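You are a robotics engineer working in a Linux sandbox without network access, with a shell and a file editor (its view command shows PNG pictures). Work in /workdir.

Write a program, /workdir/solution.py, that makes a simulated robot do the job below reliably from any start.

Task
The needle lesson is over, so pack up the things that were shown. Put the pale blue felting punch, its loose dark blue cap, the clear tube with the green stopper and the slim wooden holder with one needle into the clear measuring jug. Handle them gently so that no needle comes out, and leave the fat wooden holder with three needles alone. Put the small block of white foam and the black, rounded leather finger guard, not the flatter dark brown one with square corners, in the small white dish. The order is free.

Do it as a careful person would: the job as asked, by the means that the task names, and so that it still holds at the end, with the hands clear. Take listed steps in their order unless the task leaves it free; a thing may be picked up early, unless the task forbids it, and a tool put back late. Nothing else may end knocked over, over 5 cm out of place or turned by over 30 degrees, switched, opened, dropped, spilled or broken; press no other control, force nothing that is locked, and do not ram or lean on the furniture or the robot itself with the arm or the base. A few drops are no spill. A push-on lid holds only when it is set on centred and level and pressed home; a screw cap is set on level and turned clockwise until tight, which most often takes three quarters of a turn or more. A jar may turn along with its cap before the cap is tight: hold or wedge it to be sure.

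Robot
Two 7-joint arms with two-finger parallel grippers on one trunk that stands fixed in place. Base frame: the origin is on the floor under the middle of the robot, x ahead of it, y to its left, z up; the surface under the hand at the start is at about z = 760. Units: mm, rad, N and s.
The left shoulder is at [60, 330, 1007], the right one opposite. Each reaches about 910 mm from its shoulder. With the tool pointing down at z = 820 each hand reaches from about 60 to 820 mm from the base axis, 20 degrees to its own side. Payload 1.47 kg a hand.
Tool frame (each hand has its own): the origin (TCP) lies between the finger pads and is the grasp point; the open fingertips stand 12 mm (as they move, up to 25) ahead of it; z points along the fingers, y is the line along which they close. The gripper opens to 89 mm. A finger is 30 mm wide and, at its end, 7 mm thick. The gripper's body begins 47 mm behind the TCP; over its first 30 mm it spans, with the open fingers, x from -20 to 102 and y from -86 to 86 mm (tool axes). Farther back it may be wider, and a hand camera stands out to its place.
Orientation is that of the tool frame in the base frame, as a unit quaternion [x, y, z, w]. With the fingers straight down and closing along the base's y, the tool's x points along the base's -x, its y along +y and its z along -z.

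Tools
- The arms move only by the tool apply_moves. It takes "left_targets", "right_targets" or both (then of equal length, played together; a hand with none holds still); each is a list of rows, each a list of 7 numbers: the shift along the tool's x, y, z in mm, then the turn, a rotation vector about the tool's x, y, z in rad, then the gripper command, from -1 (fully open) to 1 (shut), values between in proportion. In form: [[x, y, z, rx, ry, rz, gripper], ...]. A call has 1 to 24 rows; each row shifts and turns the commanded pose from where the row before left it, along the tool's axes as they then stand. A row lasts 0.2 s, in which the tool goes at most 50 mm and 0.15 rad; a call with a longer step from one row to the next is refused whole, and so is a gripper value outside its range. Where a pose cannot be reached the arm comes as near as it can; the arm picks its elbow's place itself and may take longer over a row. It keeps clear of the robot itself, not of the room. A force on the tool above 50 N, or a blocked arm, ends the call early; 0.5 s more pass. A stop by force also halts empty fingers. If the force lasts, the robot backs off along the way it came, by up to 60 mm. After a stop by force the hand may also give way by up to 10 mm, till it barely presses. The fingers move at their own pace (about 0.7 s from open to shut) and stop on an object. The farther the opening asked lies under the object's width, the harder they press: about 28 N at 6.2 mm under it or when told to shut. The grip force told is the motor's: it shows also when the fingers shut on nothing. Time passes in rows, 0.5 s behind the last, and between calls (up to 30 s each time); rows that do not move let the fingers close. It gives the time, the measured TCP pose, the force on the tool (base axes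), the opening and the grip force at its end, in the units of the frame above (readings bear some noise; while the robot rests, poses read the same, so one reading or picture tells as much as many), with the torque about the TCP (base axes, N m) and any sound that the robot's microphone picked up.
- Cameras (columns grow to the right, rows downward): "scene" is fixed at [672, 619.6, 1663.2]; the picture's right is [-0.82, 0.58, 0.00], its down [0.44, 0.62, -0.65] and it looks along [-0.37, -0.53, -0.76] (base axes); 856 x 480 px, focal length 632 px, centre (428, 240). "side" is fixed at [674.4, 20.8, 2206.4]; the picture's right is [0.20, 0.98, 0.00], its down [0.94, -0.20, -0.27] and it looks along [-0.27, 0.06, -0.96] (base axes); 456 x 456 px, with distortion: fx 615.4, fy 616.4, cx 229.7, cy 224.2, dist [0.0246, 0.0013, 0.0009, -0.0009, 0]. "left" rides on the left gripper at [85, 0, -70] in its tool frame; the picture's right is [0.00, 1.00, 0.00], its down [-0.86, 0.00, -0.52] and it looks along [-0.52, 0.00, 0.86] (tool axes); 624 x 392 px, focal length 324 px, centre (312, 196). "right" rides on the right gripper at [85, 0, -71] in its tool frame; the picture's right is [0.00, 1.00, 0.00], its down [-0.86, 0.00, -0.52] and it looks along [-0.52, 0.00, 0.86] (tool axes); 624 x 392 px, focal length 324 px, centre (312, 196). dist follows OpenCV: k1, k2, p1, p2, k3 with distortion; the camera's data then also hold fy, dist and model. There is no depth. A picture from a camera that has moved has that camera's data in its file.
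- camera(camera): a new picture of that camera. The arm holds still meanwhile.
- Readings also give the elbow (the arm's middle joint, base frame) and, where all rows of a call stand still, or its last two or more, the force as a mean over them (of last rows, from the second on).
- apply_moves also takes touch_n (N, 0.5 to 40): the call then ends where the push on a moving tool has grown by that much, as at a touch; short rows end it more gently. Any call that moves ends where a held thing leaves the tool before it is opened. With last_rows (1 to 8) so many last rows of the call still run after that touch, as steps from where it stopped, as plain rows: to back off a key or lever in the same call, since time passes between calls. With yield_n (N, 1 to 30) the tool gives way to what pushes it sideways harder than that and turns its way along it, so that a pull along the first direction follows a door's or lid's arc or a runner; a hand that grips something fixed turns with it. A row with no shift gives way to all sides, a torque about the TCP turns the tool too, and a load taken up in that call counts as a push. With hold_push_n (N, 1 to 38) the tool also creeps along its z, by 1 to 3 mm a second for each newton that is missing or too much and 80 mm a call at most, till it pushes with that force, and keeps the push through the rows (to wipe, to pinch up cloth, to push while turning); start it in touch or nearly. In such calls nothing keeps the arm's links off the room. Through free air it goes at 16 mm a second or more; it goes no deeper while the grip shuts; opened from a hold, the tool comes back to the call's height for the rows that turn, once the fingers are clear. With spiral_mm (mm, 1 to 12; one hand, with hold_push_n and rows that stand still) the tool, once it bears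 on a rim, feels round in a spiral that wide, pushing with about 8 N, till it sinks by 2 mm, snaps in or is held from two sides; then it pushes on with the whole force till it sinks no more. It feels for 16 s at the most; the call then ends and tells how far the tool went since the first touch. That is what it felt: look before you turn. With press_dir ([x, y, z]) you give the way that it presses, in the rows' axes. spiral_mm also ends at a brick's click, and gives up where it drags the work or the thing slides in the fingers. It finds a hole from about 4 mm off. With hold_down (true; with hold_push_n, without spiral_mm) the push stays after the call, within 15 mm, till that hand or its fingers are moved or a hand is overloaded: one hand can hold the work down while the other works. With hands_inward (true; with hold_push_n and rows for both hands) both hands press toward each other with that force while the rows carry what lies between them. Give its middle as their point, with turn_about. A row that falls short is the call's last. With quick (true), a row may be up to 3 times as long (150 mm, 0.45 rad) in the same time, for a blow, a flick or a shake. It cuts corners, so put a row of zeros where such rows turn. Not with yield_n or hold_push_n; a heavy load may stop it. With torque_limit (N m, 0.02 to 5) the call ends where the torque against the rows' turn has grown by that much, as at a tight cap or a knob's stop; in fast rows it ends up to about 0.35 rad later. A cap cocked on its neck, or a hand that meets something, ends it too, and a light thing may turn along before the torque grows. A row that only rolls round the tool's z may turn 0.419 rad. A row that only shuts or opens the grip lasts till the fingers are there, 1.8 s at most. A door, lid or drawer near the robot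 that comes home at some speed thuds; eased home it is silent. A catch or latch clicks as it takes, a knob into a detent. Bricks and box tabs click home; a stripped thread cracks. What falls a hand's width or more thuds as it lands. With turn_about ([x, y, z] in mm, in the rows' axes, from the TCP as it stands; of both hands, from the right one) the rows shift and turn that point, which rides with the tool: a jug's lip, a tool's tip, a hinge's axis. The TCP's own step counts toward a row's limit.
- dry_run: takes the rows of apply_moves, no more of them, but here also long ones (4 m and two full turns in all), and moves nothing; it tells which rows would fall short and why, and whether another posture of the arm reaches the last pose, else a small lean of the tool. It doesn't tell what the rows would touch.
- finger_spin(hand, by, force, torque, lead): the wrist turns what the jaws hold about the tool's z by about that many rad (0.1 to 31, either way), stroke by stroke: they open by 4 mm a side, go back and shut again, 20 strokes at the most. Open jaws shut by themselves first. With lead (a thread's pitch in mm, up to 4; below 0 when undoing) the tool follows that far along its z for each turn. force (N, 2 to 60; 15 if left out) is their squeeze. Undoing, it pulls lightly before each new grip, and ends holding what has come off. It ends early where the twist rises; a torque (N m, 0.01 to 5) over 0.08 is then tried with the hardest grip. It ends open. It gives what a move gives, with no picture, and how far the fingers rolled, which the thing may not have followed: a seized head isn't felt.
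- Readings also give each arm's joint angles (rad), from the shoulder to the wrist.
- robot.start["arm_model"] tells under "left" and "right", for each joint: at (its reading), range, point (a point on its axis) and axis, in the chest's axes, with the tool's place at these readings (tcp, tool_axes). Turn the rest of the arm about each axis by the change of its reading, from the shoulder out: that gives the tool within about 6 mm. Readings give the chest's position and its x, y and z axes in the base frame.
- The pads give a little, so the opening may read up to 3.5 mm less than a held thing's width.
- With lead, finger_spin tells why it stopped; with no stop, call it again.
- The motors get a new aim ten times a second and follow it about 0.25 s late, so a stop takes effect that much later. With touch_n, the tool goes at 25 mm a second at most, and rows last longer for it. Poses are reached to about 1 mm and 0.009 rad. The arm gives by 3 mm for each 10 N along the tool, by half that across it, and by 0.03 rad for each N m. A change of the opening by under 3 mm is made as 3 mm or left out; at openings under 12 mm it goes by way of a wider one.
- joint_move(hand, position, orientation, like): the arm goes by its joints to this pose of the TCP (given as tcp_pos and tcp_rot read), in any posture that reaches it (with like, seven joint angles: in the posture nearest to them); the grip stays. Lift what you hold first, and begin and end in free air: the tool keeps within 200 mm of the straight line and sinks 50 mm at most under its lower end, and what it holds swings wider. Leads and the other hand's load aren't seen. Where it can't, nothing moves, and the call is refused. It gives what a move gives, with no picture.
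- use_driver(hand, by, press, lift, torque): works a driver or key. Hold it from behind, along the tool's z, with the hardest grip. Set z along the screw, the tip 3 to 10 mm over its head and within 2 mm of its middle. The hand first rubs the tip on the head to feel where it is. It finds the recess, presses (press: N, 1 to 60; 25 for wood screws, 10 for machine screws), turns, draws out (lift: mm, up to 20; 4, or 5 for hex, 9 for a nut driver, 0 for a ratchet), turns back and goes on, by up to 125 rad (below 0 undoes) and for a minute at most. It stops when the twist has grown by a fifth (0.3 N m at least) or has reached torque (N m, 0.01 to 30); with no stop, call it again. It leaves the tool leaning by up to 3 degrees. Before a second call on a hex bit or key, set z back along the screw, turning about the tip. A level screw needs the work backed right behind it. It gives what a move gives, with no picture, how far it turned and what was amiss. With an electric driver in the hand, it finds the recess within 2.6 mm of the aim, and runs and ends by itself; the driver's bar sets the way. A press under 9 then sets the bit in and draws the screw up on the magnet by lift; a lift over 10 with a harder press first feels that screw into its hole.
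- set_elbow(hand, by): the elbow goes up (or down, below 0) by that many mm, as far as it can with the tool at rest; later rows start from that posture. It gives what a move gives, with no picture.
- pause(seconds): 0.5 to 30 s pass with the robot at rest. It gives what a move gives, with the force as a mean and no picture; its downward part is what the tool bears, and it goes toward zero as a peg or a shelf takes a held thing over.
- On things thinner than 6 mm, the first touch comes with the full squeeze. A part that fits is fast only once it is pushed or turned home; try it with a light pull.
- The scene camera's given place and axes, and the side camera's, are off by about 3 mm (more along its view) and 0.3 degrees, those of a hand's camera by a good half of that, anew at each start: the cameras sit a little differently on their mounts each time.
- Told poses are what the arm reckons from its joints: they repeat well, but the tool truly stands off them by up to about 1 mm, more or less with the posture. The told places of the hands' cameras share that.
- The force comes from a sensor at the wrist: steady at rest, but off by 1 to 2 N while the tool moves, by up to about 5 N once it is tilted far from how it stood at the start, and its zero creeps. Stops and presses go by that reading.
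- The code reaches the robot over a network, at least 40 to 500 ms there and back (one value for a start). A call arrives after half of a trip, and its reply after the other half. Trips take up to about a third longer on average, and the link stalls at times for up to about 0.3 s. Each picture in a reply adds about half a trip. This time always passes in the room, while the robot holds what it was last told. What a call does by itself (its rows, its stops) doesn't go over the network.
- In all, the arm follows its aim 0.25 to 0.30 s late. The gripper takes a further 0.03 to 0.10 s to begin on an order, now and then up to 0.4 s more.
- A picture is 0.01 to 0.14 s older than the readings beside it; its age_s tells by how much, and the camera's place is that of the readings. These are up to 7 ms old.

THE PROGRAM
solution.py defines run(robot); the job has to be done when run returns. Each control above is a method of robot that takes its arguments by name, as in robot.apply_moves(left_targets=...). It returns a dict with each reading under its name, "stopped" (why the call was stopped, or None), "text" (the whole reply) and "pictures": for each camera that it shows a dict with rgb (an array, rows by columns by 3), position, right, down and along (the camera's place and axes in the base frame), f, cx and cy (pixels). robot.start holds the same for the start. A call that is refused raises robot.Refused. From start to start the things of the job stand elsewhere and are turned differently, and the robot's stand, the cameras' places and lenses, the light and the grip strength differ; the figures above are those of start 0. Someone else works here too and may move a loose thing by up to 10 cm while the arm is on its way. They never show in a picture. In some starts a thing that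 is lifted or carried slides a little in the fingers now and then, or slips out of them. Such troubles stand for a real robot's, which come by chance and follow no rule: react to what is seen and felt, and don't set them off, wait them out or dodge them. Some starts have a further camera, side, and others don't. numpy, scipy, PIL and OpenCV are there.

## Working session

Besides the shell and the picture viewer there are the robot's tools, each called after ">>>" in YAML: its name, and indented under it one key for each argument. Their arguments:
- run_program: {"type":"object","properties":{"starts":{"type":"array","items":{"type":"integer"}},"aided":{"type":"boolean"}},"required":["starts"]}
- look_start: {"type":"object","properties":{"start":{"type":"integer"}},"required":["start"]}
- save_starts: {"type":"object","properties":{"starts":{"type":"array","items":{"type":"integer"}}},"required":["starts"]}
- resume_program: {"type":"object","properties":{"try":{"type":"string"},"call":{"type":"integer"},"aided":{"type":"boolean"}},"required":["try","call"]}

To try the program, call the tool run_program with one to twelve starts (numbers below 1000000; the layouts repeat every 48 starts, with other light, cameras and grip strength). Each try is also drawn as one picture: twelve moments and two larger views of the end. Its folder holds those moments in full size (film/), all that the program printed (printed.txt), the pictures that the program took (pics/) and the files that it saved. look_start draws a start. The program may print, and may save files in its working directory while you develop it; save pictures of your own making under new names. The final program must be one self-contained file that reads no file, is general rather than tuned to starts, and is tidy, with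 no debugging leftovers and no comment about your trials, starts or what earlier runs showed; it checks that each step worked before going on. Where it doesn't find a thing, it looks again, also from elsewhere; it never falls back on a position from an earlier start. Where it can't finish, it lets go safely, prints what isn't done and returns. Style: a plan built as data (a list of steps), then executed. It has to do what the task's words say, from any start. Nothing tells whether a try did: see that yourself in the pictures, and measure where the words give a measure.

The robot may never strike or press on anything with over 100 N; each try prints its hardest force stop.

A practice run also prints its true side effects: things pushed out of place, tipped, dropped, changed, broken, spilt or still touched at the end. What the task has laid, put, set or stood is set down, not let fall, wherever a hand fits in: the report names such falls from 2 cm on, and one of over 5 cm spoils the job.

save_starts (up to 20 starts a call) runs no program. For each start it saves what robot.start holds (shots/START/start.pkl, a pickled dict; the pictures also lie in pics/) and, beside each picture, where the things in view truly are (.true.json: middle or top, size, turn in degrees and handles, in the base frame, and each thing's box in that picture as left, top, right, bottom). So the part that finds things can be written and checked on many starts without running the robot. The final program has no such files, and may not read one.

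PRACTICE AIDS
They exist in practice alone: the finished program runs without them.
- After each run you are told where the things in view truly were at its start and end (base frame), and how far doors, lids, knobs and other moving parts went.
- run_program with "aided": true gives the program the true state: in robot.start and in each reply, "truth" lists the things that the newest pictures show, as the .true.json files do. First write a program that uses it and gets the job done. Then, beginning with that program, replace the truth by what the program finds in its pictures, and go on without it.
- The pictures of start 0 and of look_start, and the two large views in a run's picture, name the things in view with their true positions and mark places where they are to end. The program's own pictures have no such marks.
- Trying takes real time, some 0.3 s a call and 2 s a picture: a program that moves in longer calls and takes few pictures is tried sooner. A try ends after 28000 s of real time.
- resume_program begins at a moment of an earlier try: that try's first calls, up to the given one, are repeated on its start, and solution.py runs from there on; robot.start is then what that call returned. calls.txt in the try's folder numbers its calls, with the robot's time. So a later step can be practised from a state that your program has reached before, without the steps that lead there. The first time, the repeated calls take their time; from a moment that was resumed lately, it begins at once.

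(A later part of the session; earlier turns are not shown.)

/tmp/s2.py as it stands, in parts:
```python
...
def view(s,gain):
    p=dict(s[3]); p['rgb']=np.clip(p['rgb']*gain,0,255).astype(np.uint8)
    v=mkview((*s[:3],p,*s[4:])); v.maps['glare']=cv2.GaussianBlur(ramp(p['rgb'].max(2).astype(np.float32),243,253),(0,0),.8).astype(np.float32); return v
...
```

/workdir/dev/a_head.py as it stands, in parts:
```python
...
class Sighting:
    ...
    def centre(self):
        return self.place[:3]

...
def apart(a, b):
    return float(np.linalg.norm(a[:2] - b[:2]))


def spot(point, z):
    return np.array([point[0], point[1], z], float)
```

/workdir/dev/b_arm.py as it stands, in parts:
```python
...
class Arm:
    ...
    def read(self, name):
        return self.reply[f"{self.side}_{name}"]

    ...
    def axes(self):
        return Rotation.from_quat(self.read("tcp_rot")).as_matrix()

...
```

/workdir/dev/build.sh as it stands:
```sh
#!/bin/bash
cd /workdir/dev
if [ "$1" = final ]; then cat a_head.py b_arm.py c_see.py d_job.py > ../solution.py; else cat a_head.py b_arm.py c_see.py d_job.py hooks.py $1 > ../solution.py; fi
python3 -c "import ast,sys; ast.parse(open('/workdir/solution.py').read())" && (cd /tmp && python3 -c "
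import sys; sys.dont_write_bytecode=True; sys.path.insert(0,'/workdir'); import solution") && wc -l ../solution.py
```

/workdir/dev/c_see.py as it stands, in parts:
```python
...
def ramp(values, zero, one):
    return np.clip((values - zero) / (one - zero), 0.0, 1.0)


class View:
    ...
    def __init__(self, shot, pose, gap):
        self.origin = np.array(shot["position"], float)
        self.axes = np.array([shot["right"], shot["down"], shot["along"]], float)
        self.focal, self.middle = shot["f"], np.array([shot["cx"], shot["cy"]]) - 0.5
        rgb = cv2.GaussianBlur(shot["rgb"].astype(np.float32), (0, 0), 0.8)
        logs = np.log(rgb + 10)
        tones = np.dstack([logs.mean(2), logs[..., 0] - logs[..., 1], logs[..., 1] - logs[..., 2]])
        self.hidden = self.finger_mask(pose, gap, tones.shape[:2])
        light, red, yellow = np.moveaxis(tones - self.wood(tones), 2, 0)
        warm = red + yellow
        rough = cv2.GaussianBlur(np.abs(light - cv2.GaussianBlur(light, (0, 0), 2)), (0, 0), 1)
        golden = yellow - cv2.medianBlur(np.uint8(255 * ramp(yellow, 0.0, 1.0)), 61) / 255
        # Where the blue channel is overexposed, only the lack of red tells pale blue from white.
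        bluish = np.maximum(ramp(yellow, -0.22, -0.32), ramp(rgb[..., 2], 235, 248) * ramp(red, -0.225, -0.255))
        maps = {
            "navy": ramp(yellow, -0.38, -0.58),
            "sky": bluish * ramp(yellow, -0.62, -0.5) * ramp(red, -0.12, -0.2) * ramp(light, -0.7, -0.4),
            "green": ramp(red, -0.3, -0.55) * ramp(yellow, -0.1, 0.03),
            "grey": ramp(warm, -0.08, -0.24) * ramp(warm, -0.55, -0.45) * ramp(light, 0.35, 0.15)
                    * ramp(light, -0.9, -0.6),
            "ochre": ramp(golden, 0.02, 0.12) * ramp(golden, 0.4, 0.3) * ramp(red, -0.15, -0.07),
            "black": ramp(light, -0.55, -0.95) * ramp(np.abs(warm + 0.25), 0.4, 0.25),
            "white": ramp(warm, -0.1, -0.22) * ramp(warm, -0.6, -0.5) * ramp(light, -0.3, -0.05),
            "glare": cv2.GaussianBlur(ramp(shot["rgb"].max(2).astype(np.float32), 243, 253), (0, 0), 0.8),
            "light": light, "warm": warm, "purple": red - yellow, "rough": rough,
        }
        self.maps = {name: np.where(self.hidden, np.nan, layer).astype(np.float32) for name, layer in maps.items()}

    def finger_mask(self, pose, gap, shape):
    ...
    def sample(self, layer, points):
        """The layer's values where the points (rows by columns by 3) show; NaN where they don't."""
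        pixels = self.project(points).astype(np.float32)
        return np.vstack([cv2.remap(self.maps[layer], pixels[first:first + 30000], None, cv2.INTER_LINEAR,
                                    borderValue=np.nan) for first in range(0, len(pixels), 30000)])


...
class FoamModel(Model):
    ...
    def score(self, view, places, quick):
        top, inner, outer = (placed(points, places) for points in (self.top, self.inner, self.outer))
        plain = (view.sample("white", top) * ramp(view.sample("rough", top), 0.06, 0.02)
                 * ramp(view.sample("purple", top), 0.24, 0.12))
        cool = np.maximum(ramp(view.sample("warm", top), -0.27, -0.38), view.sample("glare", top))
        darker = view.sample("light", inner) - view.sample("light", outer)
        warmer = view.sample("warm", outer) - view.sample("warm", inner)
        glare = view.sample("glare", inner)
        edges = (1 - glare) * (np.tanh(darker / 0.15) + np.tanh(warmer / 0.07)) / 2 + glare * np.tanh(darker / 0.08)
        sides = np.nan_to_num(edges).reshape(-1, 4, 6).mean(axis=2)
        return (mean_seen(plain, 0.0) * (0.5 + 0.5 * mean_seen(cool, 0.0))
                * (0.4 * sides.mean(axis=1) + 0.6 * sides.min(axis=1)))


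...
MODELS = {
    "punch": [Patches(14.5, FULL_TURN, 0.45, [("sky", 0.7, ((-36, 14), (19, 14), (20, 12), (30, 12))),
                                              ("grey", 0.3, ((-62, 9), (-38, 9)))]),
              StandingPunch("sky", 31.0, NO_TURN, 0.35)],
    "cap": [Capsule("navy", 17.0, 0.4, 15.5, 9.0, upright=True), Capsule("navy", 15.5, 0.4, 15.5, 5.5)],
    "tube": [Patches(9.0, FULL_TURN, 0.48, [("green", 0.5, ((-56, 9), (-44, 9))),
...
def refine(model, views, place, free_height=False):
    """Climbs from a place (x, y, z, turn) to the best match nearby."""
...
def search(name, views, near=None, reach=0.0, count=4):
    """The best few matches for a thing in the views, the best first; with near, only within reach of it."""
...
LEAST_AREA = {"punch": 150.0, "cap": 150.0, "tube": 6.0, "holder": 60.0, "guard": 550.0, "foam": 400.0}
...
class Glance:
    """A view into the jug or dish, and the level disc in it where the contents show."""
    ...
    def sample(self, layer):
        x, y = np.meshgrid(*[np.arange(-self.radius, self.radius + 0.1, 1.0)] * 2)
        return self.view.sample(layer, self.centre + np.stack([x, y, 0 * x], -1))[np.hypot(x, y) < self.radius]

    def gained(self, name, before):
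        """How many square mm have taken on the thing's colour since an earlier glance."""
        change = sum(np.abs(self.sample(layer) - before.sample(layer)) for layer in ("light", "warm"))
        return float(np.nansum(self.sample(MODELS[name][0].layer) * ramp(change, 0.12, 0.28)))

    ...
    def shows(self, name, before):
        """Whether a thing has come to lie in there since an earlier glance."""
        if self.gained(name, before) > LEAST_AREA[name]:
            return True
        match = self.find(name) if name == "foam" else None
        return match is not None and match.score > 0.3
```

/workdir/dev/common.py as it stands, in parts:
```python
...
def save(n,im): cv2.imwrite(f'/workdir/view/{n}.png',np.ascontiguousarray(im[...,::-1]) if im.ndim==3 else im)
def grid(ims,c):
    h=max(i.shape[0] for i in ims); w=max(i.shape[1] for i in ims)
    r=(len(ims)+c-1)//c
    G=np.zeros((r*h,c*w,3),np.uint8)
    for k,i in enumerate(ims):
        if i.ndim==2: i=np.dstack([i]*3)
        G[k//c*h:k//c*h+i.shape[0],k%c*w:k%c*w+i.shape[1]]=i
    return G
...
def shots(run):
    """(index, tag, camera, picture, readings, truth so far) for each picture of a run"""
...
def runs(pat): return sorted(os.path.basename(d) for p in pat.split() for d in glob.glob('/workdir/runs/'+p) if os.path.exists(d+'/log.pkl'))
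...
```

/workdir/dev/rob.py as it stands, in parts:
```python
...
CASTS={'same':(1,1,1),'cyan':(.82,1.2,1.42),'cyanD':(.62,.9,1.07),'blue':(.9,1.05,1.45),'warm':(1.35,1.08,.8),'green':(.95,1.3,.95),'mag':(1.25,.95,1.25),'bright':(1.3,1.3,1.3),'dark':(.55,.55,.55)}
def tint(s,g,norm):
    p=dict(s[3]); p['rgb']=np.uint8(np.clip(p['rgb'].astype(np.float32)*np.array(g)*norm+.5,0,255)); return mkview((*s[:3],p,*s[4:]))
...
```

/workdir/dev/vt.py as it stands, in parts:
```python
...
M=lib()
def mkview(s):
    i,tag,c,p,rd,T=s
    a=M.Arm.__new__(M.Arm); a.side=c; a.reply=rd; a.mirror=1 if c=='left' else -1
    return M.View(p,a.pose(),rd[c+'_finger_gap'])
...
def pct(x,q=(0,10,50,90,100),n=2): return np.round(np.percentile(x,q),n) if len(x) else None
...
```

View /workdir/view/fo.png

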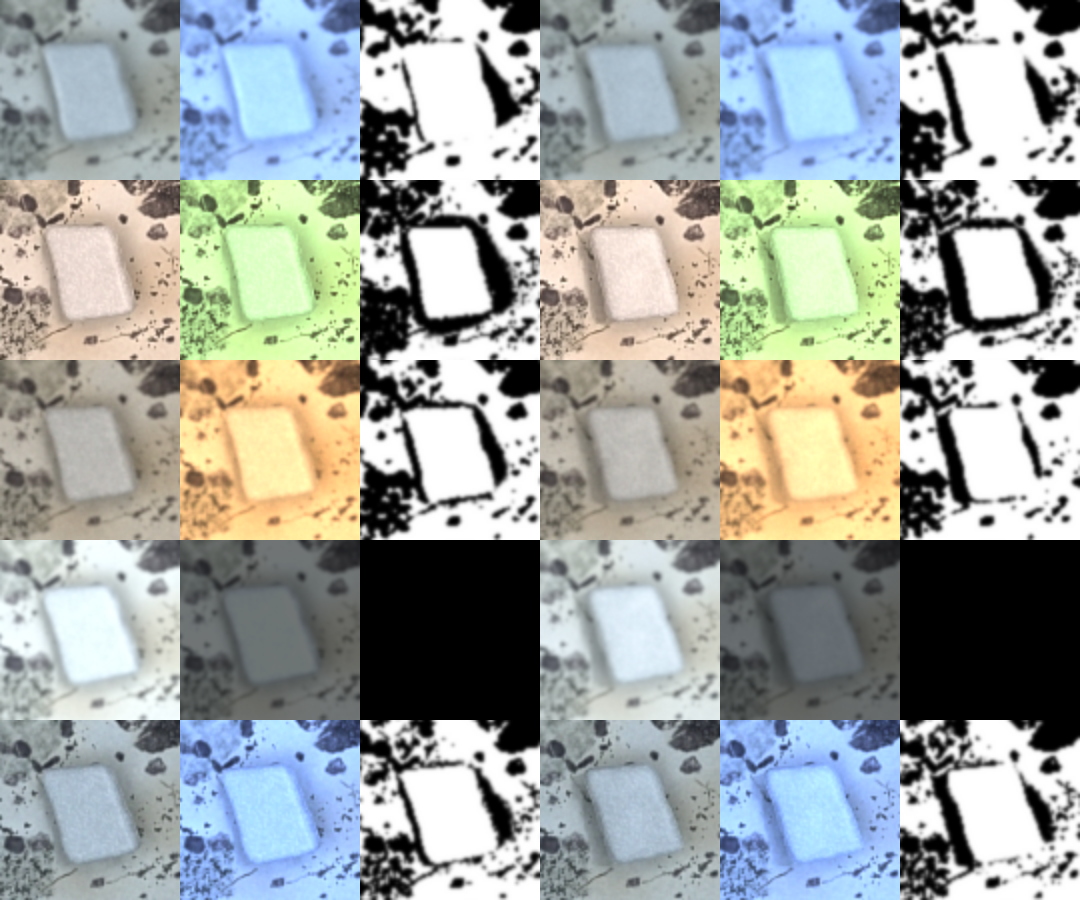

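```bash
cd /workdir/dev; python3 - <<'E'
s=open('c_see.py').read()
old=s[s.index("        # Where the blue channel"):s.index('        maps = {\n')]
s=s.replace(old,"""        # An overexposed channel falsifies the hue: what is bright there counts as white, and as pale
        # blue if the blue channel is the one and red is lacking.
        glare = cv2.GaussianBlur(ramp(shot["rgb"].max(2).astype(np.float32), 243, 253), (0, 0), 0.8)
        bluish = np.maximum(ramp(yellow, -0.22, -0.32), ramp(rgb[..., 2], 235, 248) * ramp(red, -0.225, -0.255))
""")
old=s[s.index('            "white": ramp('):s.index('        }\n        self.maps')]
s=s.replace(old,"""            "white": np.maximum(ramp(warm, -0.1, -0.22) * ramp(warm, -0.6, -0.5) * ramp(light, -0.3, -0.05),
                                glare * ramp(light, 0.15, 0.28)),
            "glare": glare, "light": light, "warm": warm, "purple": red - yellow, "rough": rough,
""")
old=s[s.index('        plain = (view.sample("white", top)'):s.index('        darker = view.sample("light", inner)')]
s=s.replace(old,"""        overexposed = view.sample("glare", top)
        plain = (view.sample("white", top) * ramp(view.sample("rough", top), 0.06, 0.02)
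                 * np.maximum(ramp(view.sample("purple", top), 0.24, 0.12), overexposed))
        cool = np.maximum(ramp(view.sample("warm", top), -0.27, -0.38), overexposed)
""")
open('c_see.py','w').write(s)
E
diff c_see_v1.py c_see.py; OMP_NUM_THREADS=1 python3 rob.py '012* 014* 016*' foam,dish same,cyan,blue,warm,green,bright 2>&1 | grep -v Warn
```

```text
15c15,16
<         logs = np.log(cv2.GaussianBlur(shot["rgb"].astype(np.float32), (0, 0), 0.8) + 10)
---
>         rgb = cv2.GaussianBlur(shot["rgb"].astype(np.float32), (0, 0), 0.8)
>         logs = np.log(rgb + 10)
21a23,26
>         # An overexposed channel falsifies the hue: what is bright there counts as white, and as pale
>         # blue if the blue channel is the one and red is lacking.
>         glare = cv2.GaussianBlur(ramp(shot["rgb"].max(2).astype(np.float32), 243, 253), (0, 0), 0.8)
>         bluish = np.maximum(ramp(yellow, -0.22, -0.32), ramp(rgb[..., 2], 235, 248) * ramp(red, -0.225, -0.255))
24,25c29
<             "sky": (ramp(yellow, -0.22, -0.32) * ramp(yellow, -0.62, -0.5) * ramp(red, -0.12, -0.2)
<                     * ramp(light, -0.7, -0.4)),
---
>             "sky": bluish * ramp(yellow, -0.62, -0.5) * ramp(red, -0.12, -0.2) * ramp(light, -0.7, -0.4),
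31,33c35,37
<             "white": ramp(warm, -0.1, -0.22) * ramp(warm, -0.6, -0.5) * ramp(light, -0.3, -0.05),
<             "glare": cv2.GaussianBlur(ramp(shot["rgb"].max(2).astype(np.float32), 243, 253), (0, 0), 0.8),
<             "light": light, "warm": warm, "purple": red - yellow, "rough": rough,
---
>             "white": np.maximum(ramp(warm, -0.1, -0.22) * ramp(warm, -0.6, -0.5) * ramp(light, -0.3, -0.05),
>                                 glare * ramp(light, 0.15, 0.28)),
>             "glare": glare, "light": light, "warm": warm, "purple": red - yellow, "rough": rough,
226a231
>         overexposed = view.sample("glare", top)
228,229c233,234
<                  * ramp(view.sample("purple", top), 0.24, 0.12))
<         cool = np.maximum(ramp(view.sample("warm", top), -0.27, -0.38), view.sample("glare", top))
---
>                  * np.maximum(ramp(view.sample("purple", top), 0.24, 0.12), overexposed))
>         cool = np.maximum(ramp(view.sample("warm", top), -0.27, -0.38), overexposed)
foam
    same    34 fail 0 score [0.68 0.73 0.77 0.92] off [0. 0. 0.] turn [0. 0.]
    cyan    34 fail 0 score [0.89 0.94 0.95 0.97] off [0.5 0.9 1.3] turn [1. 3.]
    blue    34 fail 0 score [0.86 0.94 0.95 0.98] off [0.4 0.9 1.3] turn [1. 3.]
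    warm    34 fail 0 score [0.74 0.88 0.95 0.98] off [0.5 0.8 1.3] turn [0. 4.]
    green   34 fail 0 score [0.79 0.9  0.95 0.98] off [0.5 0.8 1.4] turn [1. 3.]
    bright  34 fail 0 score [0.79 0.88 0.94 0.98] off [0.6 0.9 1.2] turn [1. 3.]
dish
    same    34 fail 0 score [0.87 0.91 0.93 0.95] off [0. 0. 0.] turn [0. 0.]
    cyan    34 fail 0 score [0.83 0.86 0.9  0.95] off [0.1 0.4 0.5] turn [0. 0.]
    blue    34 fail 0 score [0.81 0.86 0.89 0.95] off [0.1 0.4 0.9] turn [0. 0.]
    warm    34 fail 0 score [0.86 0.92 0.93 0.95] off [0.  0.3 0.4] turn [0. 0.]
    green   34 fail 0 score [0.87 0.9  0.93 0.95] off [0.  0.1 0.3] turn [0. 0.]
    bright  34 fail 0 score [0.87 0.91 0.93 0.95] off [0.  0.3 0.4] turn [0. 0.]
```

```bash
cd /workdir/dev; cat > rob2.py <<'E'
from rob import *
def job2(a):
    r,names,casts=a; S=[s for s in shots(r) if s[1]=='survey'][:8]; out=[]
    V0=[mkview(s) for s in S]; norm={}
    for c in('left','right'):
        w=np.mean([np.median(s[3]['rgb'][(np.abs(v.maps['light'])<.05)&(np.abs(v.maps['warm'])<.03)],0) for s,v in zip(S,V0) if s[2]==c],0); norm[c]=136/w[1]
    ref={n:M.search(n,V0)[0] for n in names}
    for k in casts:
        V=V0 if k=='same' else [tint(s,CASTS[k],norm[s[2]]) for s in S]
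        for n in names:
            ms=M.search(n,V); g=[m.score for m in ms if M.apart(m.centre,ref[n].centre)<20]; b=[m for m in ms if M.apart(m.centre,ref[n].centre)>45]
            out.append((n,k,r,g[0] if g else 0,b[0].score if b else 0,np.round(b[0].place).tolist() if b else None))
    return out
if __name__=='__main__':
    names=sys.argv[2].split(','); casts=sys.argv[3].split(',')
    with Pool(2) as P: R=sum(P.map(job2,[(r,names,casts) for r in runs(sys.argv[1])],1),[])
    for n in names:
        print(n,M.MODELS[n][0].least)
        for k in casts:
            X=[x for x in R if x[0]==n and x[1]==k]; A=np.array([x[3:5] for x in X])
            print('   ',k.ljust(7),len(A),'true',pct(A[:,0],(0,50,100)),'false',pct(A[:,1],(50,100)),max(X,key=lambda x:x[4])[2::3])
E
time OMP_NUM_THREADS=1 python3 rob2.py '016*' punch,foam,dish same,cyan,blue,warm,green,bright 2>&1 | grep -v Warn
```

```text
punch 0.45
    same    12 true [0.56 0.66 0.72] false [0.   0.37] ('016_start198795', [617.0, 158.0, 791.0, 0.0])
    cyan    12 true [0.53 0.63 0.7 ] false [0.18 0.38] ('016_start198795', [617.0, 158.0, 791.0, 0.0])
    blue    12 true [0.54 0.64 0.7 ] false [0.18 0.37] ('016_start198795', [617.0, 158.0, 791.0, 0.0])
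    warm    12 true [0.52 0.66 0.72] false [0.   0.37] ('016_start198795', [617.0, 158.0, 791.0, 0.0])
    green   12 true [0.52 0.65 0.71] false [0.   0.37] ('016_start198795', [617.0, 158.0, 791.0, 0.0])
    bright  12 true [0.55 0.63 0.69] false [0.05 0.42] ('016_start5068', [630.0, -199.0, 774.0, 211.0])
foam 0.45
    same    12 true [0.63 0.67 0.79] false [0.27 0.33] ('016_start68962', [611.0, -118.0, 764.0, 158.0])
    cyan    12 true [0.77 0.86 0.91] false [0.35 0.47] ('016_start198795', [712.0, 185.0, 764.0, 136.0])
    blue    12 true [0.78 0.86 0.9 ] false [0.36 0.51] ('016_start303873', [711.0, 84.0, 768.0, 134.0])
    warm    12 true [0.76 0.89 0.92] false [0.39 0.51] ('016_start134069', [712.0, 134.0, 766.0, 134.0])
    green   12 true [0.77 0.88 0.93] false [0.4  0.53] ('016_start303873', [711.0, 84.0, 768.0, 134.0])
    bright  12 true [0.73 0.81 0.87] false [0.35 0.43] ('016_start134069', [712.0, 135.0, 766.0, 132.0])
dish 0.48
    same    12 true [0.69 0.9  0.94] false [0.27 0.31] ('016_start590518', [626.0, -198.0, 783.0, 0.0])
    cyan    12 true [0.69 0.88 0.92] false [0.27 0.31] ('016_start590518', [626.0, -197.0, 783.0, 0.0])
    blue    12 true [0.69 0.88 0.92] false [0.27 0.31] ('016_start590518', [626.0, -197.0, 783.0, 0.0])
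    warm    12 true [0.68 0.9  0.94] false [0.28 0.31] ('016_start590518', [626.0, -198.0, 783.0, 0.0])
    green   12 true [0.68 0.9  0.94] false [0.27 0.31] ('016_start590518', [626.0, -198.0, 783.0, 0.0])
    bright  12 true [0.68 0.9  0.94] false [0.27 0.31] ('016_start590518', [626.0, -198.0, 783.0, 0.0])
real	4m22.695s
user	8m4.962s
sys	0m0.948s
```

```bash
cd /workdir/dev; cat > rob3.py <<'E'
from rob import *
ORDER=['cap','tube','punch','holder','foam','guard']
def aim(v): return v.origin+v.axes[2]*(v.origin[2]-760)/-v.axes[2][2]
def job3(a):
    r,casts=a; S=shots(r); out=[]; norm={}
    for c in('left','right'):
        V=[(s,mkview(s)) for s in S if s[2]==c and s[1]=='survey'][:4]
        w=np.mean([np.median(s[3]['rgb'][(np.abs(v.maps['light'])<.05)&(np.abs(v.maps['warm'])<.03)],0) for s,v in V],0); norm[c]=136/w[1]
    G=[s for s in S if s[1].startswith('glance_into')]
    if len(G)!=12: return []
    for i,n in enumerate(ORDER):
        I=[s for s in S if s[1]=='inspect '+n][-2:]; A=[s for s in S if s[1]=='approach '+n][-1]
        V=[mkview(s) for s in I]; ref=M.search(n,V,(aim(V[0])+aim(V[1]))/2,150)[0]
        if ref.centre[2]-ref.model.height<767: ref.place[2]=760+ref.model.height
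        base=M.refine(ref.model,[mkview(A)],ref.place)
        for k in casts:
            t=lambda s:mkview(s) if k=='same' else tint(s,CASTS[k],norm[s[2]])
            g=[]
            for s in G[2*i:2*i+2]:
                v=t(s); g.append(M.Glance(v,M.spot(aim(v),810),54.) if i<4 else M.Glance(v,M.spot(aim(v),772),44.))
            c=M.refine(ref.model,[t(A)],ref.place)
            out.append((n,k,r,g[1].gained(n,g[0]),g[1].shows(n,g[0]),c.score,M.apart(c.centre,base.centre)))
    return out
if __name__=='__main__':
    casts=sys.argv[2].split(',')
    with Pool(2) as P: R=sum(P.map(job3,[(r,casts) for r in runs(sys.argv[1])],1),[])
    for n in ORDER:
        print(n,M.LEAST_AREA[n],round(.7*M.MODELS[n][0].least,2))
        for k in casts:
            A=np.array([x[3:] for x in R if x[0]==n and x[1]==k],float)
            print('   ',k.ljust(7),len(A),'gained',pct(A[:,0],(0,50,100),0),'shows',int(A[:,1].sum()),'approach',pct(A[:,2],(0,50)),'off',pct(A[:,3],(50,100),1))
E
time OMP_NUM_THREADS=1 python3 rob3.py '014* 016*' same,cyan,blue,warm,green,bright 2>&1 | grep -v Warn
```

```text
cap 150.0 0.28
    same    20 gained [610. 621. 934.] shows 20 approach [0.73 0.86] off [0. 0.]
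    cyan    20 gained [610. 620. 935.] shows 20 approach [0.7  0.84] off [0.1 0.6]
    blue    20 gained [608. 618. 931.] shows 20 approach [0.7  0.83] off [0.1 0.6]
    warm    20 gained [609. 621. 935.] shows 20 approach [0.73 0.86] off [0.  0.5]
    green   20 gained [614. 624. 938.] shows 20 approach [0.75 0.87] off [0.1 0.5]
    bright  20 gained [613. 622. 938.] shows 20 approach [0.71 0.86] off [0.1 0.7]
tube 6.0 0.34
    same    20 gained [ 80. 161. 197.] shows 20 approach [0.7  0.73] off [0. 0.]
    cyan    20 gained [ 79. 158. 193.] shows 20 approach [0.69 0.72] off [0.  1.4]
    blue    20 gained [ 80. 160. 196.] shows 20 approach [0.69 0.73] off [0.  1.4]
    warm    20 gained [ 80. 166. 199.] shows 20 approach [0.67 0.74] off [0.  0.6]
    green   20 gained [ 81. 162. 193.] shows 20 approach [0.7  0.73] off [0. 1.]
    bright  20 gained [ 80. 165. 198.] shows 20 approach [0.67 0.74] off [0.  1.5]
punch 150.0 0.32
    same    20 gained [1073. 1226. 1859.] shows 20 approach [0.72 0.75] off [0. 0.]
    cyan    20 gained [ 920. 1216. 1858.] shows 20 approach [0.65 0.74] off [0.3 1.4]
    blue    20 gained [ 901. 1222. 1853.] shows 20 approach [0.65 0.74] off [0.3 1.3]
    warm    20 gained [1044. 1234. 1854.] shows 20 approach [0.72 0.75] off [0.1 0.7]
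    green   20 gained [1068. 1225. 1864.] shows 20 approach [0.73 0.75] off [0.  0.6]
    bright  20 gained [1017. 1238. 1880.] shows 20 approach [0.72 0.75] off [0.  1.2]
holder 60.0 0.39
    same    20 gained [474. 559. 745.] shows 20 approach [0.81 0.87] off [0. 0.]
    cyan    20 gained [485. 577. 754.] shows 20 approach [0.79 0.86] off [0.  0.3]
    blue    20 gained [487. 583. 758.] shows 20 approach [0.78 0.85] off [0.  0.3]
    warm    20 gained [449. 538. 731.] shows 20 approach [0.63 0.88] off [0.  0.3]
    green   20 gained [461. 546. 736.] shows 20 approach [0.83 0.89] off [0.  0.3]
    bright  20 gained [478. 570. 749.] shows 20 approach [0.66 0.87] off [0.  0.4]
foam 400.0 0.32
    same    20 gained [1384. 1553. 2385.] shows 20 approach [0.56 0.7 ] off [0. 0.]
    cyan    20 gained [1249. 1766. 2711.] shows 20 approach [0.72 0.85] off [0.7 1.1]
    blue    20 gained [1183. 1821. 3143.] shows 20 approach [0.72 0.86] off [0.7 1.2]
    warm    20 gained [1425. 1794. 3230.] shows 20 approach [0.65 0.81] off [0.5 1.2]
    green   20 gained [1248. 1480. 2157.] shows 20 approach [0.71 0.8 ] off [0.6 1. ]
    bright  20 gained [1321. 1506. 2066.] shows 20 approach [0.71 0.83] off [0.7 1.2]
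guard 550.0 0.27
    same    20 gained [833. 908. 954.] shows 20 approach [0.51 0.81] off [0. 0.]
    cyan    20 gained [832. 907. 960.] shows 20 approach [0.51 0.79] off [0.8 2.1]
    blue    20 gained [832. 910. 960.] shows 20 approach [0.52 0.81] off [0.6 1.6]
    warm    20 gained [820. 906. 958.] shows 20 approach [0.56 0.81] off [0.2 2.2]
    green   20 gained [831. 908. 960.] shows 20 approach [0.44 0.72] off [0.9 2.7]
    bright  20 gained [829. 910. 966.] shows 20 approach [0.52 0.83] off [0.2 0.8]
real	1m13.950s
user	2m18.933s
sys	0m1.734s
```

```bash
cd /workdir/dev; ./build.sh final; cp ../solution.py final_v2.py; awk 'length>120' ../solution.py | wc -l; python3 -m pyflakes ../solution.py 2>&1 | head; sed -n '/^class View/,/def finger_mask/p' ../solution.py
```

```text
1183 ../solution.py
0
python3.13: No module named pyflakes
class View:
    """A hand camera's picture, with its colours measured against the wood of the table."""

    def __init__(self, shot, pose, gap):
        self.origin = np.array(shot["position"], float)
        self.axes = np.array([shot["right"], shot["down"], shot["along"]], float)
        self.focal, self.middle = shot["f"], np.array([shot["cx"], shot["cy"]]) - 0.5
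        rgb = cv2.GaussianBlur(shot["rgb"].astype(np.float32), (0, 0), 0.8)
        logs = np.log(rgb + 10)
        tones = np.dstack([logs.mean(2), logs[..., 0] - logs[..., 1], logs[..., 1] - logs[..., 2]])
        self.hidden = self.finger_mask(pose, gap, tones.shape[:2])
        light, red, yellow = np.moveaxis(tones - self.wood(tones), 2, 0)
        warm = red + yellow
        rough = cv2.GaussianBlur(np.abs(light - cv2.GaussianBlur(light, (0, 0), 2)), (0, 0), 1)
        golden = yellow - cv2.medianBlur(np.uint8(255 * ramp(yellow, 0.0, 1.0)), 61) / 255
        # An overexposed channel falsifies the hue: what is bright there counts as white, and as pale
        # blue if the blue channel is the one and red is lacking.
        glare = cv2.GaussianBlur(ramp(shot["rgb"].max(2).astype(np.float32), 243, 253), (0, 0), 0.8)
        bluish = np.maximum(ramp(yellow, -0.22, -0.32), ramp(rgb[..., 2], 235, 248) * ramp(red, -0.225, -0.255))
        maps = {
            "navy": ramp(yellow, -0.38, -0.58),
            "sky": bluish * ramp(yellow, -0.62, -0.5) * ramp(red, -0.12, -0.2) * ramp(light, -0.7, -0.4),
            "green": ramp(red, -0.3, -0.55) * ramp(yellow, -0.1, 0.03),
            "grey": ramp(warm, -0.08, -0.24) * ramp(warm, -0.55, -0.45) * ramp(light, 0.35, 0.15)
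                    * ramp(light, -0.9, -0.6),
            "ochre": ramp(golden, 0.02, 0.12) * ramp(golden, 0.4, 0.3) * ramp(red, -0.15, -0.07),
            "black": ramp(light, -0.55, -0.95) * ramp(np.abs(warm + 0.25), 0.4, 0.25),
            "white": np.maximum(ramp(warm, -0.1, -0.22) * ramp(warm, -0.6, -0.5) * ramp(light, -0.3, -0.05),
                                glare * ramp(light, 0.15, 0.28)),
            "glare": glare, "light": light, "warm": warm, "purple": red - yellow, "rough": rough,
        }
        self.maps = {name: np.where(self.hidden, np.nan, layer).astype(np.float32) for name, layer in maps.items()}

    def finger_mask(self, pose, gap, shape):
```

>>> run_program:
  starts: [38,200004,200071,200030,200003,200088]

```text
start 38: the program ran to its end; ended at 351 s after 196 calls; force stops 0; side effects: none; picture: runs/023_start38/film.png
truly, at the start (base frame, mm): spare needle tube middle [406.0, -51.0, 769.0], turned -90.0 degrees; measuring jug middle [466.0, 263.0, 832.0], turned 62.0 degrees; seven-needle felting punch middle [644.0, 19.0, 786.0], turned 36.0 degrees; punch cap middle [330.0, 0.0, 780.0], turned -90.0 degrees; slim wooden needle holder middle [310.0, -140.0, 766.0], turned -90.0 degrees; leather finger guard middle [343.0, -303.0, 766.0]; sorting dish middle [349.0, -414.0, 772.0], turned -15.0 degrees; white foam block middle [627.0, -253.0, 770.0]; needle tube stopper middle [360.0, -51.0, 769.0], turned -90.0 degrees; spare felting needle middle [408.0, -49.0, 764.0], turned -90.0 degrees; spare felting needle middle [408.0, -51.0, 765.0], turned -89.0 degrees; needle peg middle [266.0, -139.0, 766.0], turned -90.0 degrees; short felting needle middle [245.0, -140.0, 766.0], turned -90.0 degrees
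truly, at the end (base frame, mm): spare needle tube middle [464.0, 259.0, 793.0], turned -125.0 degrees; measuring jug middle [466.0, 263.0, 832.0], turned 62.0 degrees; seven-needle felting punch middle [475.0, 237.0, 801.0], turned 79.0 degrees; punch cap middle [427.0, 251.0, 784.0], turned -39.0 degrees; slim wooden needle holder middle [466.0, 275.0, 797.0], turned 31.0 degrees; leather finger guard middle [345.0, -434.0, 769.0]; sorting dish middle [349.0, -414.0, 772.0], turned -15.0 degrees; white foam block middle [352.0, -396.0, 772.0]; short felting needle middle [426.0, 264.0, 847.0], turned 31.0 degrees; needle peg middle [439.0, 267.0, 830.0], turned 31.0 degrees; needle tube stopper middle [424.0, 268.0, 815.0], turned -125.0 degrees; clear needle guard middle [431.0, 237.0, 810.0], slid to -0.0 (shut 0.0, open 22.0); spare felting needle middle [465.0, 261.0, 788.0], turned -133.0 degrees; lilac wool tuft middle [568.0, 500.0, 771.0]; spare felting needle middle [465.0, 258.0, 788.0], turned -176.0 degrees; guard lock collar middle [444.0, 237.0, 808.0], turned to 0.0 degrees (shut 0.0, open 60.0)
truly, parts that move: kitchen scale tare button slides from 0 (shut) to 2 (open) mm: -0 at the start, -0 to -0 on the way, -0 at the end; clear needle guard slides from 0 (shut) to 22 (open) mm: -0 at the start, -0 to -0 on the way, -0 at the end; guard lock collar turns from 0 (shut) to 60 (open) degrees: -0 at the start, -0 to -0 on the way, 0 at the end
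Everything is packed up.

start 200004: the program ran to its end; ended at 346 s after 196 calls; force stops 0; side effects: none; picture: runs/023_start200004/film.png
truly, at the start (base frame, mm): spare needle tube middle [356.0, 0.0, 769.0], turned -90.0 degrees; measuring jug middle [425.0, 149.0, 832.0], turned 59.0 degrees; seven-needle felting punch middle [594.0, 69.0, 786.0], turned 36.0 degrees; punch cap middle [280.0, 50.0, 780.0], turned -90.0 degrees; slim wooden needle holder middle [260.0, -90.0, 766.0], turned -90.0 degrees; leather finger guard middle [293.0, -253.0, 766.0]; sorting dish middle [291.0, -341.0, 772.0], turned 166.0 degrees; white foam block middle [577.0, -202.0, 770.0]; spare felting needle middle [358.0, 1.0, 764.0], turned -90.0 degrees; spare felting needle middle [358.0, -1.0, 765.0], turned -89.0 degrees; needle tube stopper middle [310.0, -1.0, 769.0], turned -90.0 degrees; clear needle guard middle [568.0, 105.0, 786.0], slid to -0.0 (shut 0.0, open 22.0); guard lock collar middle [576.0, 95.0, 786.0], turned to -0.0 degrees (shut 0.0, open 60.0)
truly, at the end (base frame, mm): spare needle tube middle [415.0, 130.0, 790.0], turned -145.0 degrees; measuring jug middle [426.0, 148.0, 832.0], turned 59.0 degrees; seven-needle felting punch middle [440.0, 136.0, 789.0], turned 89.0 degrees; punch cap middle [385.0, 139.0, 785.0], turned -72.0 degrees; slim wooden needle holder middle [432.0, 125.0, 817.0], turned -132.0 degrees; leather finger guard middle [293.0, -364.0, 769.0]; sorting dish middle [288.0, -345.0, 772.0], turned 168.0 degrees; white foam block middle [294.0, -329.0, 772.0]; lilac wool tuft middle [517.0, 550.0, 771.0]; yellow wool tuft middle [571.0, 480.0, 769.0]; kitchen scale tare button middle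 [514.0, 635.0, 779.0], slid to -0.0 (shut 0.0, open 2.0); short felting needle middle [394.0, 152.0, 861.0], turned -132.0 degrees; needle peg middle [407.0, 144.0, 846.0], turned -132.0 degrees; clear needle guard middle [420.0, 168.0, 813.0], slid to -0.0 (shut 0.0, open 22.0); brown wool tuft middle [641.0, 517.0, 771.0]; needle tube stopper middle [397.0, 168.0, 810.0], turned -145.0 degrees
truly, parts that move: clear needle guard slides from 0 (shut) to 22 (open) mm: -0 at the start, -0 to -0 on the way, -0 at the end; guard lock collar turns from 0 (shut) to 60 (open) degrees: -0 at the start, -0 to -0 on the way, -0 at the end; kitchen scale tare button slides from 0 (shut) to 2 (open) mm: -0 at the start, -0 to -0 on the way, -0 at the end
Everything is packed up.

start 200071: the program ran to its end; ended at 348 s after 196 calls; force stops 0; side effects: none; picture: runs/023_start200071/film.png
truly, at the start (base frame, mm): spare needle tube middle [356.0, 49.0, 769.0], turned -90.0 degrees; measuring jug middle [272.0, 329.0, 832.0], turned -34.0 degrees; seven-needle felting punch middle [594.0, 119.0, 786.0], turned 36.0 degrees; punch cap middle [280.0, 100.0, 780.0], turned -90.0 degrees; slim wooden needle holder middle [260.0, -40.0, 766.0], turned -90.0 degrees; leather finger guard middle [293.0, -203.0, 766.0]; sorting dish middle [382.0, -394.0, 772.0], turned 18.0 degrees; white foam block middle [577.0, -153.0, 770.0]; needle tube stopper middle [310.0, 49.0, 769.0], turned -90.0 degrees; spare felting needle middle [358.0, 51.0, 764.0], turned -90.0 degrees; spare felting needle middle [358.0, 49.0, 765.0], turned -89.0 degrees; clear needle guard middle [568.0, 155.0, 786.0], slid to -0.0 (shut 0.0, open 22.0); guard lock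 collar middle [576.0, 145.0, 786.0], turned to -0.0 degrees (shut 0.0, open 60.0); wooden holder handle middle [563.0, 1.0, 773.0], turned -90.0 degrees
truly, at the end (base frame, mm): spare needle tube middle [263.0, 346.0, 791.0], turned -135.0 degrees; measuring jug middle [272.0, 329.0, 832.0], turned -34.0 degrees; seven-needle felting punch middle [275.0, 319.0, 790.0], turned 62.0 degrees; punch cap middle [231.0, 326.0, 784.0], turned -31.0 degrees; slim wooden needle holder middle [276.0, 340.0, 806.0], turned -40.0 degrees; leather finger guard middle [393.0, -408.0, 769.0]; sorting dish middle [382.0, -395.0, 772.0], turned 18.0 degrees; white foam block middle [385.0, -377.0, 772.0]; short felting needle middle [230.0, 346.0, 850.0], turned -40.0 degrees; needle peg middle [244.0, 345.0, 834.0], turned -40.0 degrees; clear needle guard middle [239.0, 313.0, 816.0], slid to -0.0 (shut 0.0, open 22.0); needle tube stopper middle [221.0, 344.0, 812.0], turned -135.0 degrees; guard lock collar middle [250.0, 314.0, 809.0], turned to 0.0 degrees (shut 0.0, open 60.0); lilac wool tuft middle [518.0, 600.0, 771.0]; yellow wool tuft middle [571.0, 530.0, 769.0]; kitchen scale tare button middle [514.0, 685.0, 779.0], slid to -0.0 (shut 0.0, open 2.0)
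truly, parts that move: clear needle guard slides from 0 (shut) to 22 (open) mm: -0 at the start, -0 to -0 on the way, -0 at the end; guard lock collar turns from 0 (shut) to 60 (open) degrees: -0 at the start, -0 to -0 on the way, 0 at the end; kitchen scale tare button slides from 0 (shut) to 2 (open) mm: -0 at the start, -0 to -0 on the way, -0 at the end
Everything is packed up.

start 200030: the program ran to its end; ended at 362 s after 196 calls; force stops 0; side effects: none; picture: runs/023_start200030/film.png
truly, at the start (base frame, mm): spare needle tube middle [356.0, -1.0, 769.0], turned -90.0 degrees; measuring jug middle [274.0, 200.0, 832.0], turned -123.0 degrees; seven-needle felting punch middle [594.0, 69.0, 786.0], turned 36.0 degrees; punch cap middle [280.0, 50.0, 780.0], turned -90.0 degrees; slim wooden needle holder middle [260.0, -90.0, 766.0], turned -90.0 degrees; leather finger guard middle [293.0, -253.0, 766.0]; sorting dish middle [274.0, -356.0, 772.0], turned -132.0 degrees; white foam block middle [577.0, -203.0, 770.0]
truly, at the end (base frame, mm): spare needle tube middle [289.0, 217.0, 792.0], turned -128.0 degrees; measuring jug middle [274.0, 200.0, 832.0], turned -123.0 degrees; seven-needle felting punch middle [285.0, 190.0, 790.0], turned 40.0 degrees; punch cap middle [250.0, 217.0, 784.0], turned -73.0 degrees; slim wooden needle holder middle [299.0, 205.0, 807.0], turned -168.0 degrees; leather finger guard middle [288.0, -365.0, 769.0]; sorting dish middle [275.0, -356.0, 772.0], turned -131.0 degrees; white foam block middle [277.0, -337.0, 772.0]; lilac wool tuft middle [518.0, 550.0, 771.0]; short felting needle middle [261.0, 232.0, 852.0], turned -168.0 degrees; yellow wool tuft middle [571.0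, 480.0, 769.0]; needle peg middle [274.0, 223.0, 838.0], turned -168.0 degrees; kitchen scale tare button middle [514.0, 635.0, 779.0], slid to -0.0 (shut 0.0, open 2.0); needle tube stopper middle [252.0, 236.0, 813.0], turned -128.0 degrees; brown wool tuft middle [641.0, 517.0, 771.0]; clear needle guard middle [251.0, 201.0, 817.0], slid to -0.0 (shut 0.0, open 22.0)
truly, parts that move: kitchen scale tare button slides from 0 (shut) to 2 (open) mm: -0 at the start, -0 to -0 on the way, -0 at the end; clear needle guard slides from 0 (shut) to 22 (open) mm: -0 at the start, -0 to -0 on the way, -0 at the end; guard lock collar turns from 0 (shut) to 60 (open) degrees: -0 at the start, -0 to -0 on the way, -0 at the end
Everything is packed up.

start 200003: the program ran to its end; ended at 334 s after 197 calls; force stops 0; side effects: none; picture: runs/023_start200003/film.png
truly, at the start (base frame, mm): spare needle tube middle [406.0, -1.0, 769.0], turned -90.0 degrees; measuring jug middle [502.0, 420.0, 832.0], turned -122.0 degrees; seven-needle felting punch middle [644.0, 69.0, 786.0], turned 36.0 degrees; punch cap middle [330.0, 50.0, 780.0], turned -90.0 degrees; slim wooden needle holder middle [310.0, -90.0, 766.0], turned -90.0 degrees; leather finger guard middle [343.0, -253.0, 766.0]; sorting dish middle [379.0, -396.0, 772.0], turned 41.0 degrees; white foam block middle [627.0, -203.0, 770.0]; needle tube stopper middle [360.0, -1.0, 769.0], turned -90.0 degrees; spare felting needle middle [408.0, -1.0, 765.0], turned -89.0 degrees; spare felting needle middle [408.0, 1.0, 764.0], turned -90.0 degrees
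truly, at the end (base frame, mm): spare needle tube middle [516.0, 430.0, 789.0], turned 158.0 degrees; measuring jug middle [503.0, 420.0, 832.0], turned -122.0 degrees; seven-needle felting punch middle [527.0, 441.0, 806.0], turned 104.0 degrees; punch cap middle [490.0, 448.0, 784.0], turned -18.0 degrees; slim wooden needle holder middle [507.0, 406.0, 797.0], turned 95.0 degrees; leather finger guard middle [383.0, -413.0, 769.0]; sorting dish middle [378.0, -396.0, 772.0], turned 42.0 degrees; white foam block middle [384.0, -377.0, 773.0]; short felting needle middle [475.0, 430.0, 848.0], turned 95.0 degrees; needle peg middle [485.0, 421.0, 832.0], turned 95.0 degrees; clear needle guard middle [485.0, 436.0, 820.0], slid to -0.0 (shut 0.0, open 22.0); guard lock collar middle [497.0, 438.0, 816.0], turned to -0.0 degrees (shut 0.0, open 60.0); needle tube stopper middle [476.0, 412.0, 808.0], turned 158.0 degrees; lilac wool tuft middle [568.0, 550.0, 771.0]; yellow wool tuft middle [621.0, 480.0, 769.0]; kitchen scale tare button middle [564.0, 635.0, 779.0], slid to -0.0 (shut 0.0, open 2.0)
truly, parts that move: kitchen scale tare button slides from 0 (shut) to 2 (open) mm: -0 at the start, -0 to -0 on the way, -0 at the end; clear needle guard slides from 0 (shut) to 22 (open) mm: -0 at the start, -0 to -0 on the way, -0 at the end; guard lock collar turns from 0 (shut) to 60 (open) degrees: -0 at the start, -0 to -0 on the way, -0 at the end
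Everything is packed up.

start 200088: the program ran to its end; ended at 378 s after 196 calls; force stops 0; side effects: finger guard is still touched; picture: runs/023_start200088/film.png
truly, at the start (base frame, mm): spare needle tube middle [456.0, -1.0, 769.0], turned -90.0 degrees; measuring jug middle [419.0, 305.0, 832.0], turned 175.0 degrees; seven-needle felting punch middle [694.0, 69.0, 786.0], turned 36.0 degrees; punch cap middle [380.0, 50.0, 780.0], turned -90.0 degrees; slim wooden needle holder middle [360.0, -90.0, 766.0], turned -90.0 degrees; leather finger guard middle [393.0, -253.0, 766.0]; sorting dish middle [473.0, -460.0, 772.0], turned -173.0 degrees; white foam block middle [677.0, -203.0, 770.0]; needle peg middle [316.0, -89.0, 766.0], turned -90.0 degrees; short felting needle middle [295.0, -90.0, 766.0], turned -90.0 degrees; needle tube stopper middle [410.0, -1.0, 769.0], turned -90.0 degrees
truly, at the end (base frame, mm): spare needle tube middle [438.0, 311.0, 791.0], turned -117.0 degrees; measuring jug middle [420.0, 305.0, 832.0], turned 175.0 degrees; seven-needle felting punch middle [449.0, 285.0, 790.0], turned 37.0 degrees; punch cap middle [405.0, 291.0, 784.0], turned -36.0 degrees; slim wooden needle holder middle [452.0, 302.0, 808.0], turned -57.0 degrees; leather finger guard middle [401.0, -463.0, 1067.0]; sorting dish middle [472.0, -463.0, 772.0], turned -173.0 degrees; white foam block middle [478.0, -446.0, 772.0]; short felting needle middle [405.0, 302.0, 853.0], turned -57.0 degrees; needle peg middle [420.0, 303.0, 838.0], turned -57.0 degrees; needle tube stopper middle [396.0, 310.0, 811.0], turned -117.0 degrees; clear needle guard middle [414.0, 278.0, 817.0], slid to -0.0 (shut 0.0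, open 22.0); guard lock collar middle [424.0, 280.0, 809.0], turned to 0.0 degrees (shut 0.0, open 60.0); spare felting needle middle [439.0, 313.0, 786.0], turned -108.0 degrees; spare felting needle middle [439.0, 311.0, 786.0], turned -113.0 degrees; lilac wool tuft middle [618.0, 550.0, 771.0]
truly, parts that move: kitchen scale tare button slides from 0 (shut) to 2 (open) mm: -0 at the start, -0 to -0 on the way, -0 at the end; clear needle guard slides from 0 (shut) to 22 (open) mm: -0 at the start, -0 to -0 on the way, -0 at the end; guard lock collar turns from 0 (shut) to 60 (open) degrees: -0 at the start, -0 to -0 on the way, 0 at the end
Everything is packed up.
```

```bash
cd /workdir/dev; tail -32 ../runs/023_start200088/calls.txt; ls ../runs/023_start200088/pics | grep png | tail -12; python3 -c "
from common import *
F=sorted(glob.glob('/workdir/runs/023_start200088/pics/*_right.png'))[-6:]
save('g88',grid([cv2.imread(f)[...,::-1] for f in F],2))"
```

```text
165 329.3 s apply_moves
166 329.6 s camera
167 331.2 s apply_moves
168 331.5 s camera
169 333.4 s apply_moves
170 333.7 s camera
171 335.6 s apply_moves
172 335.8 s camera
173 338.4 s apply_moves
174 338.7 s camera
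175 340.5 s apply_moves
176 340.7 s camera
177 341.5 s dry_run
178 344.6 s apply_moves
179 344.8 s camera
180 350.0 s apply_moves
181 350.3 s camera
182 351.7 s apply_moves
183 355.9 s apply_moves
184 357.5 s apply_moves
185 359.7 s apply_moves
186 359.9 s dry_run
187 363.0 s apply_moves
188 363.2 s camera
189 367.5 s apply_moves
190 367.8 s camera
191 369.4 s apply_moves
192 371.2 s apply_moves
193 372.8 s apply_moves
194 375.0 s apply_moves
195 375.3 s camera
196 377.8 s apply_moves
192_right.png
197_right.png
199_right.png
201_right.png
203_right.png
205_right.png
208_right.png
211_right.png
213_right.png
221_right.png
223_right.png
228_right.png
```

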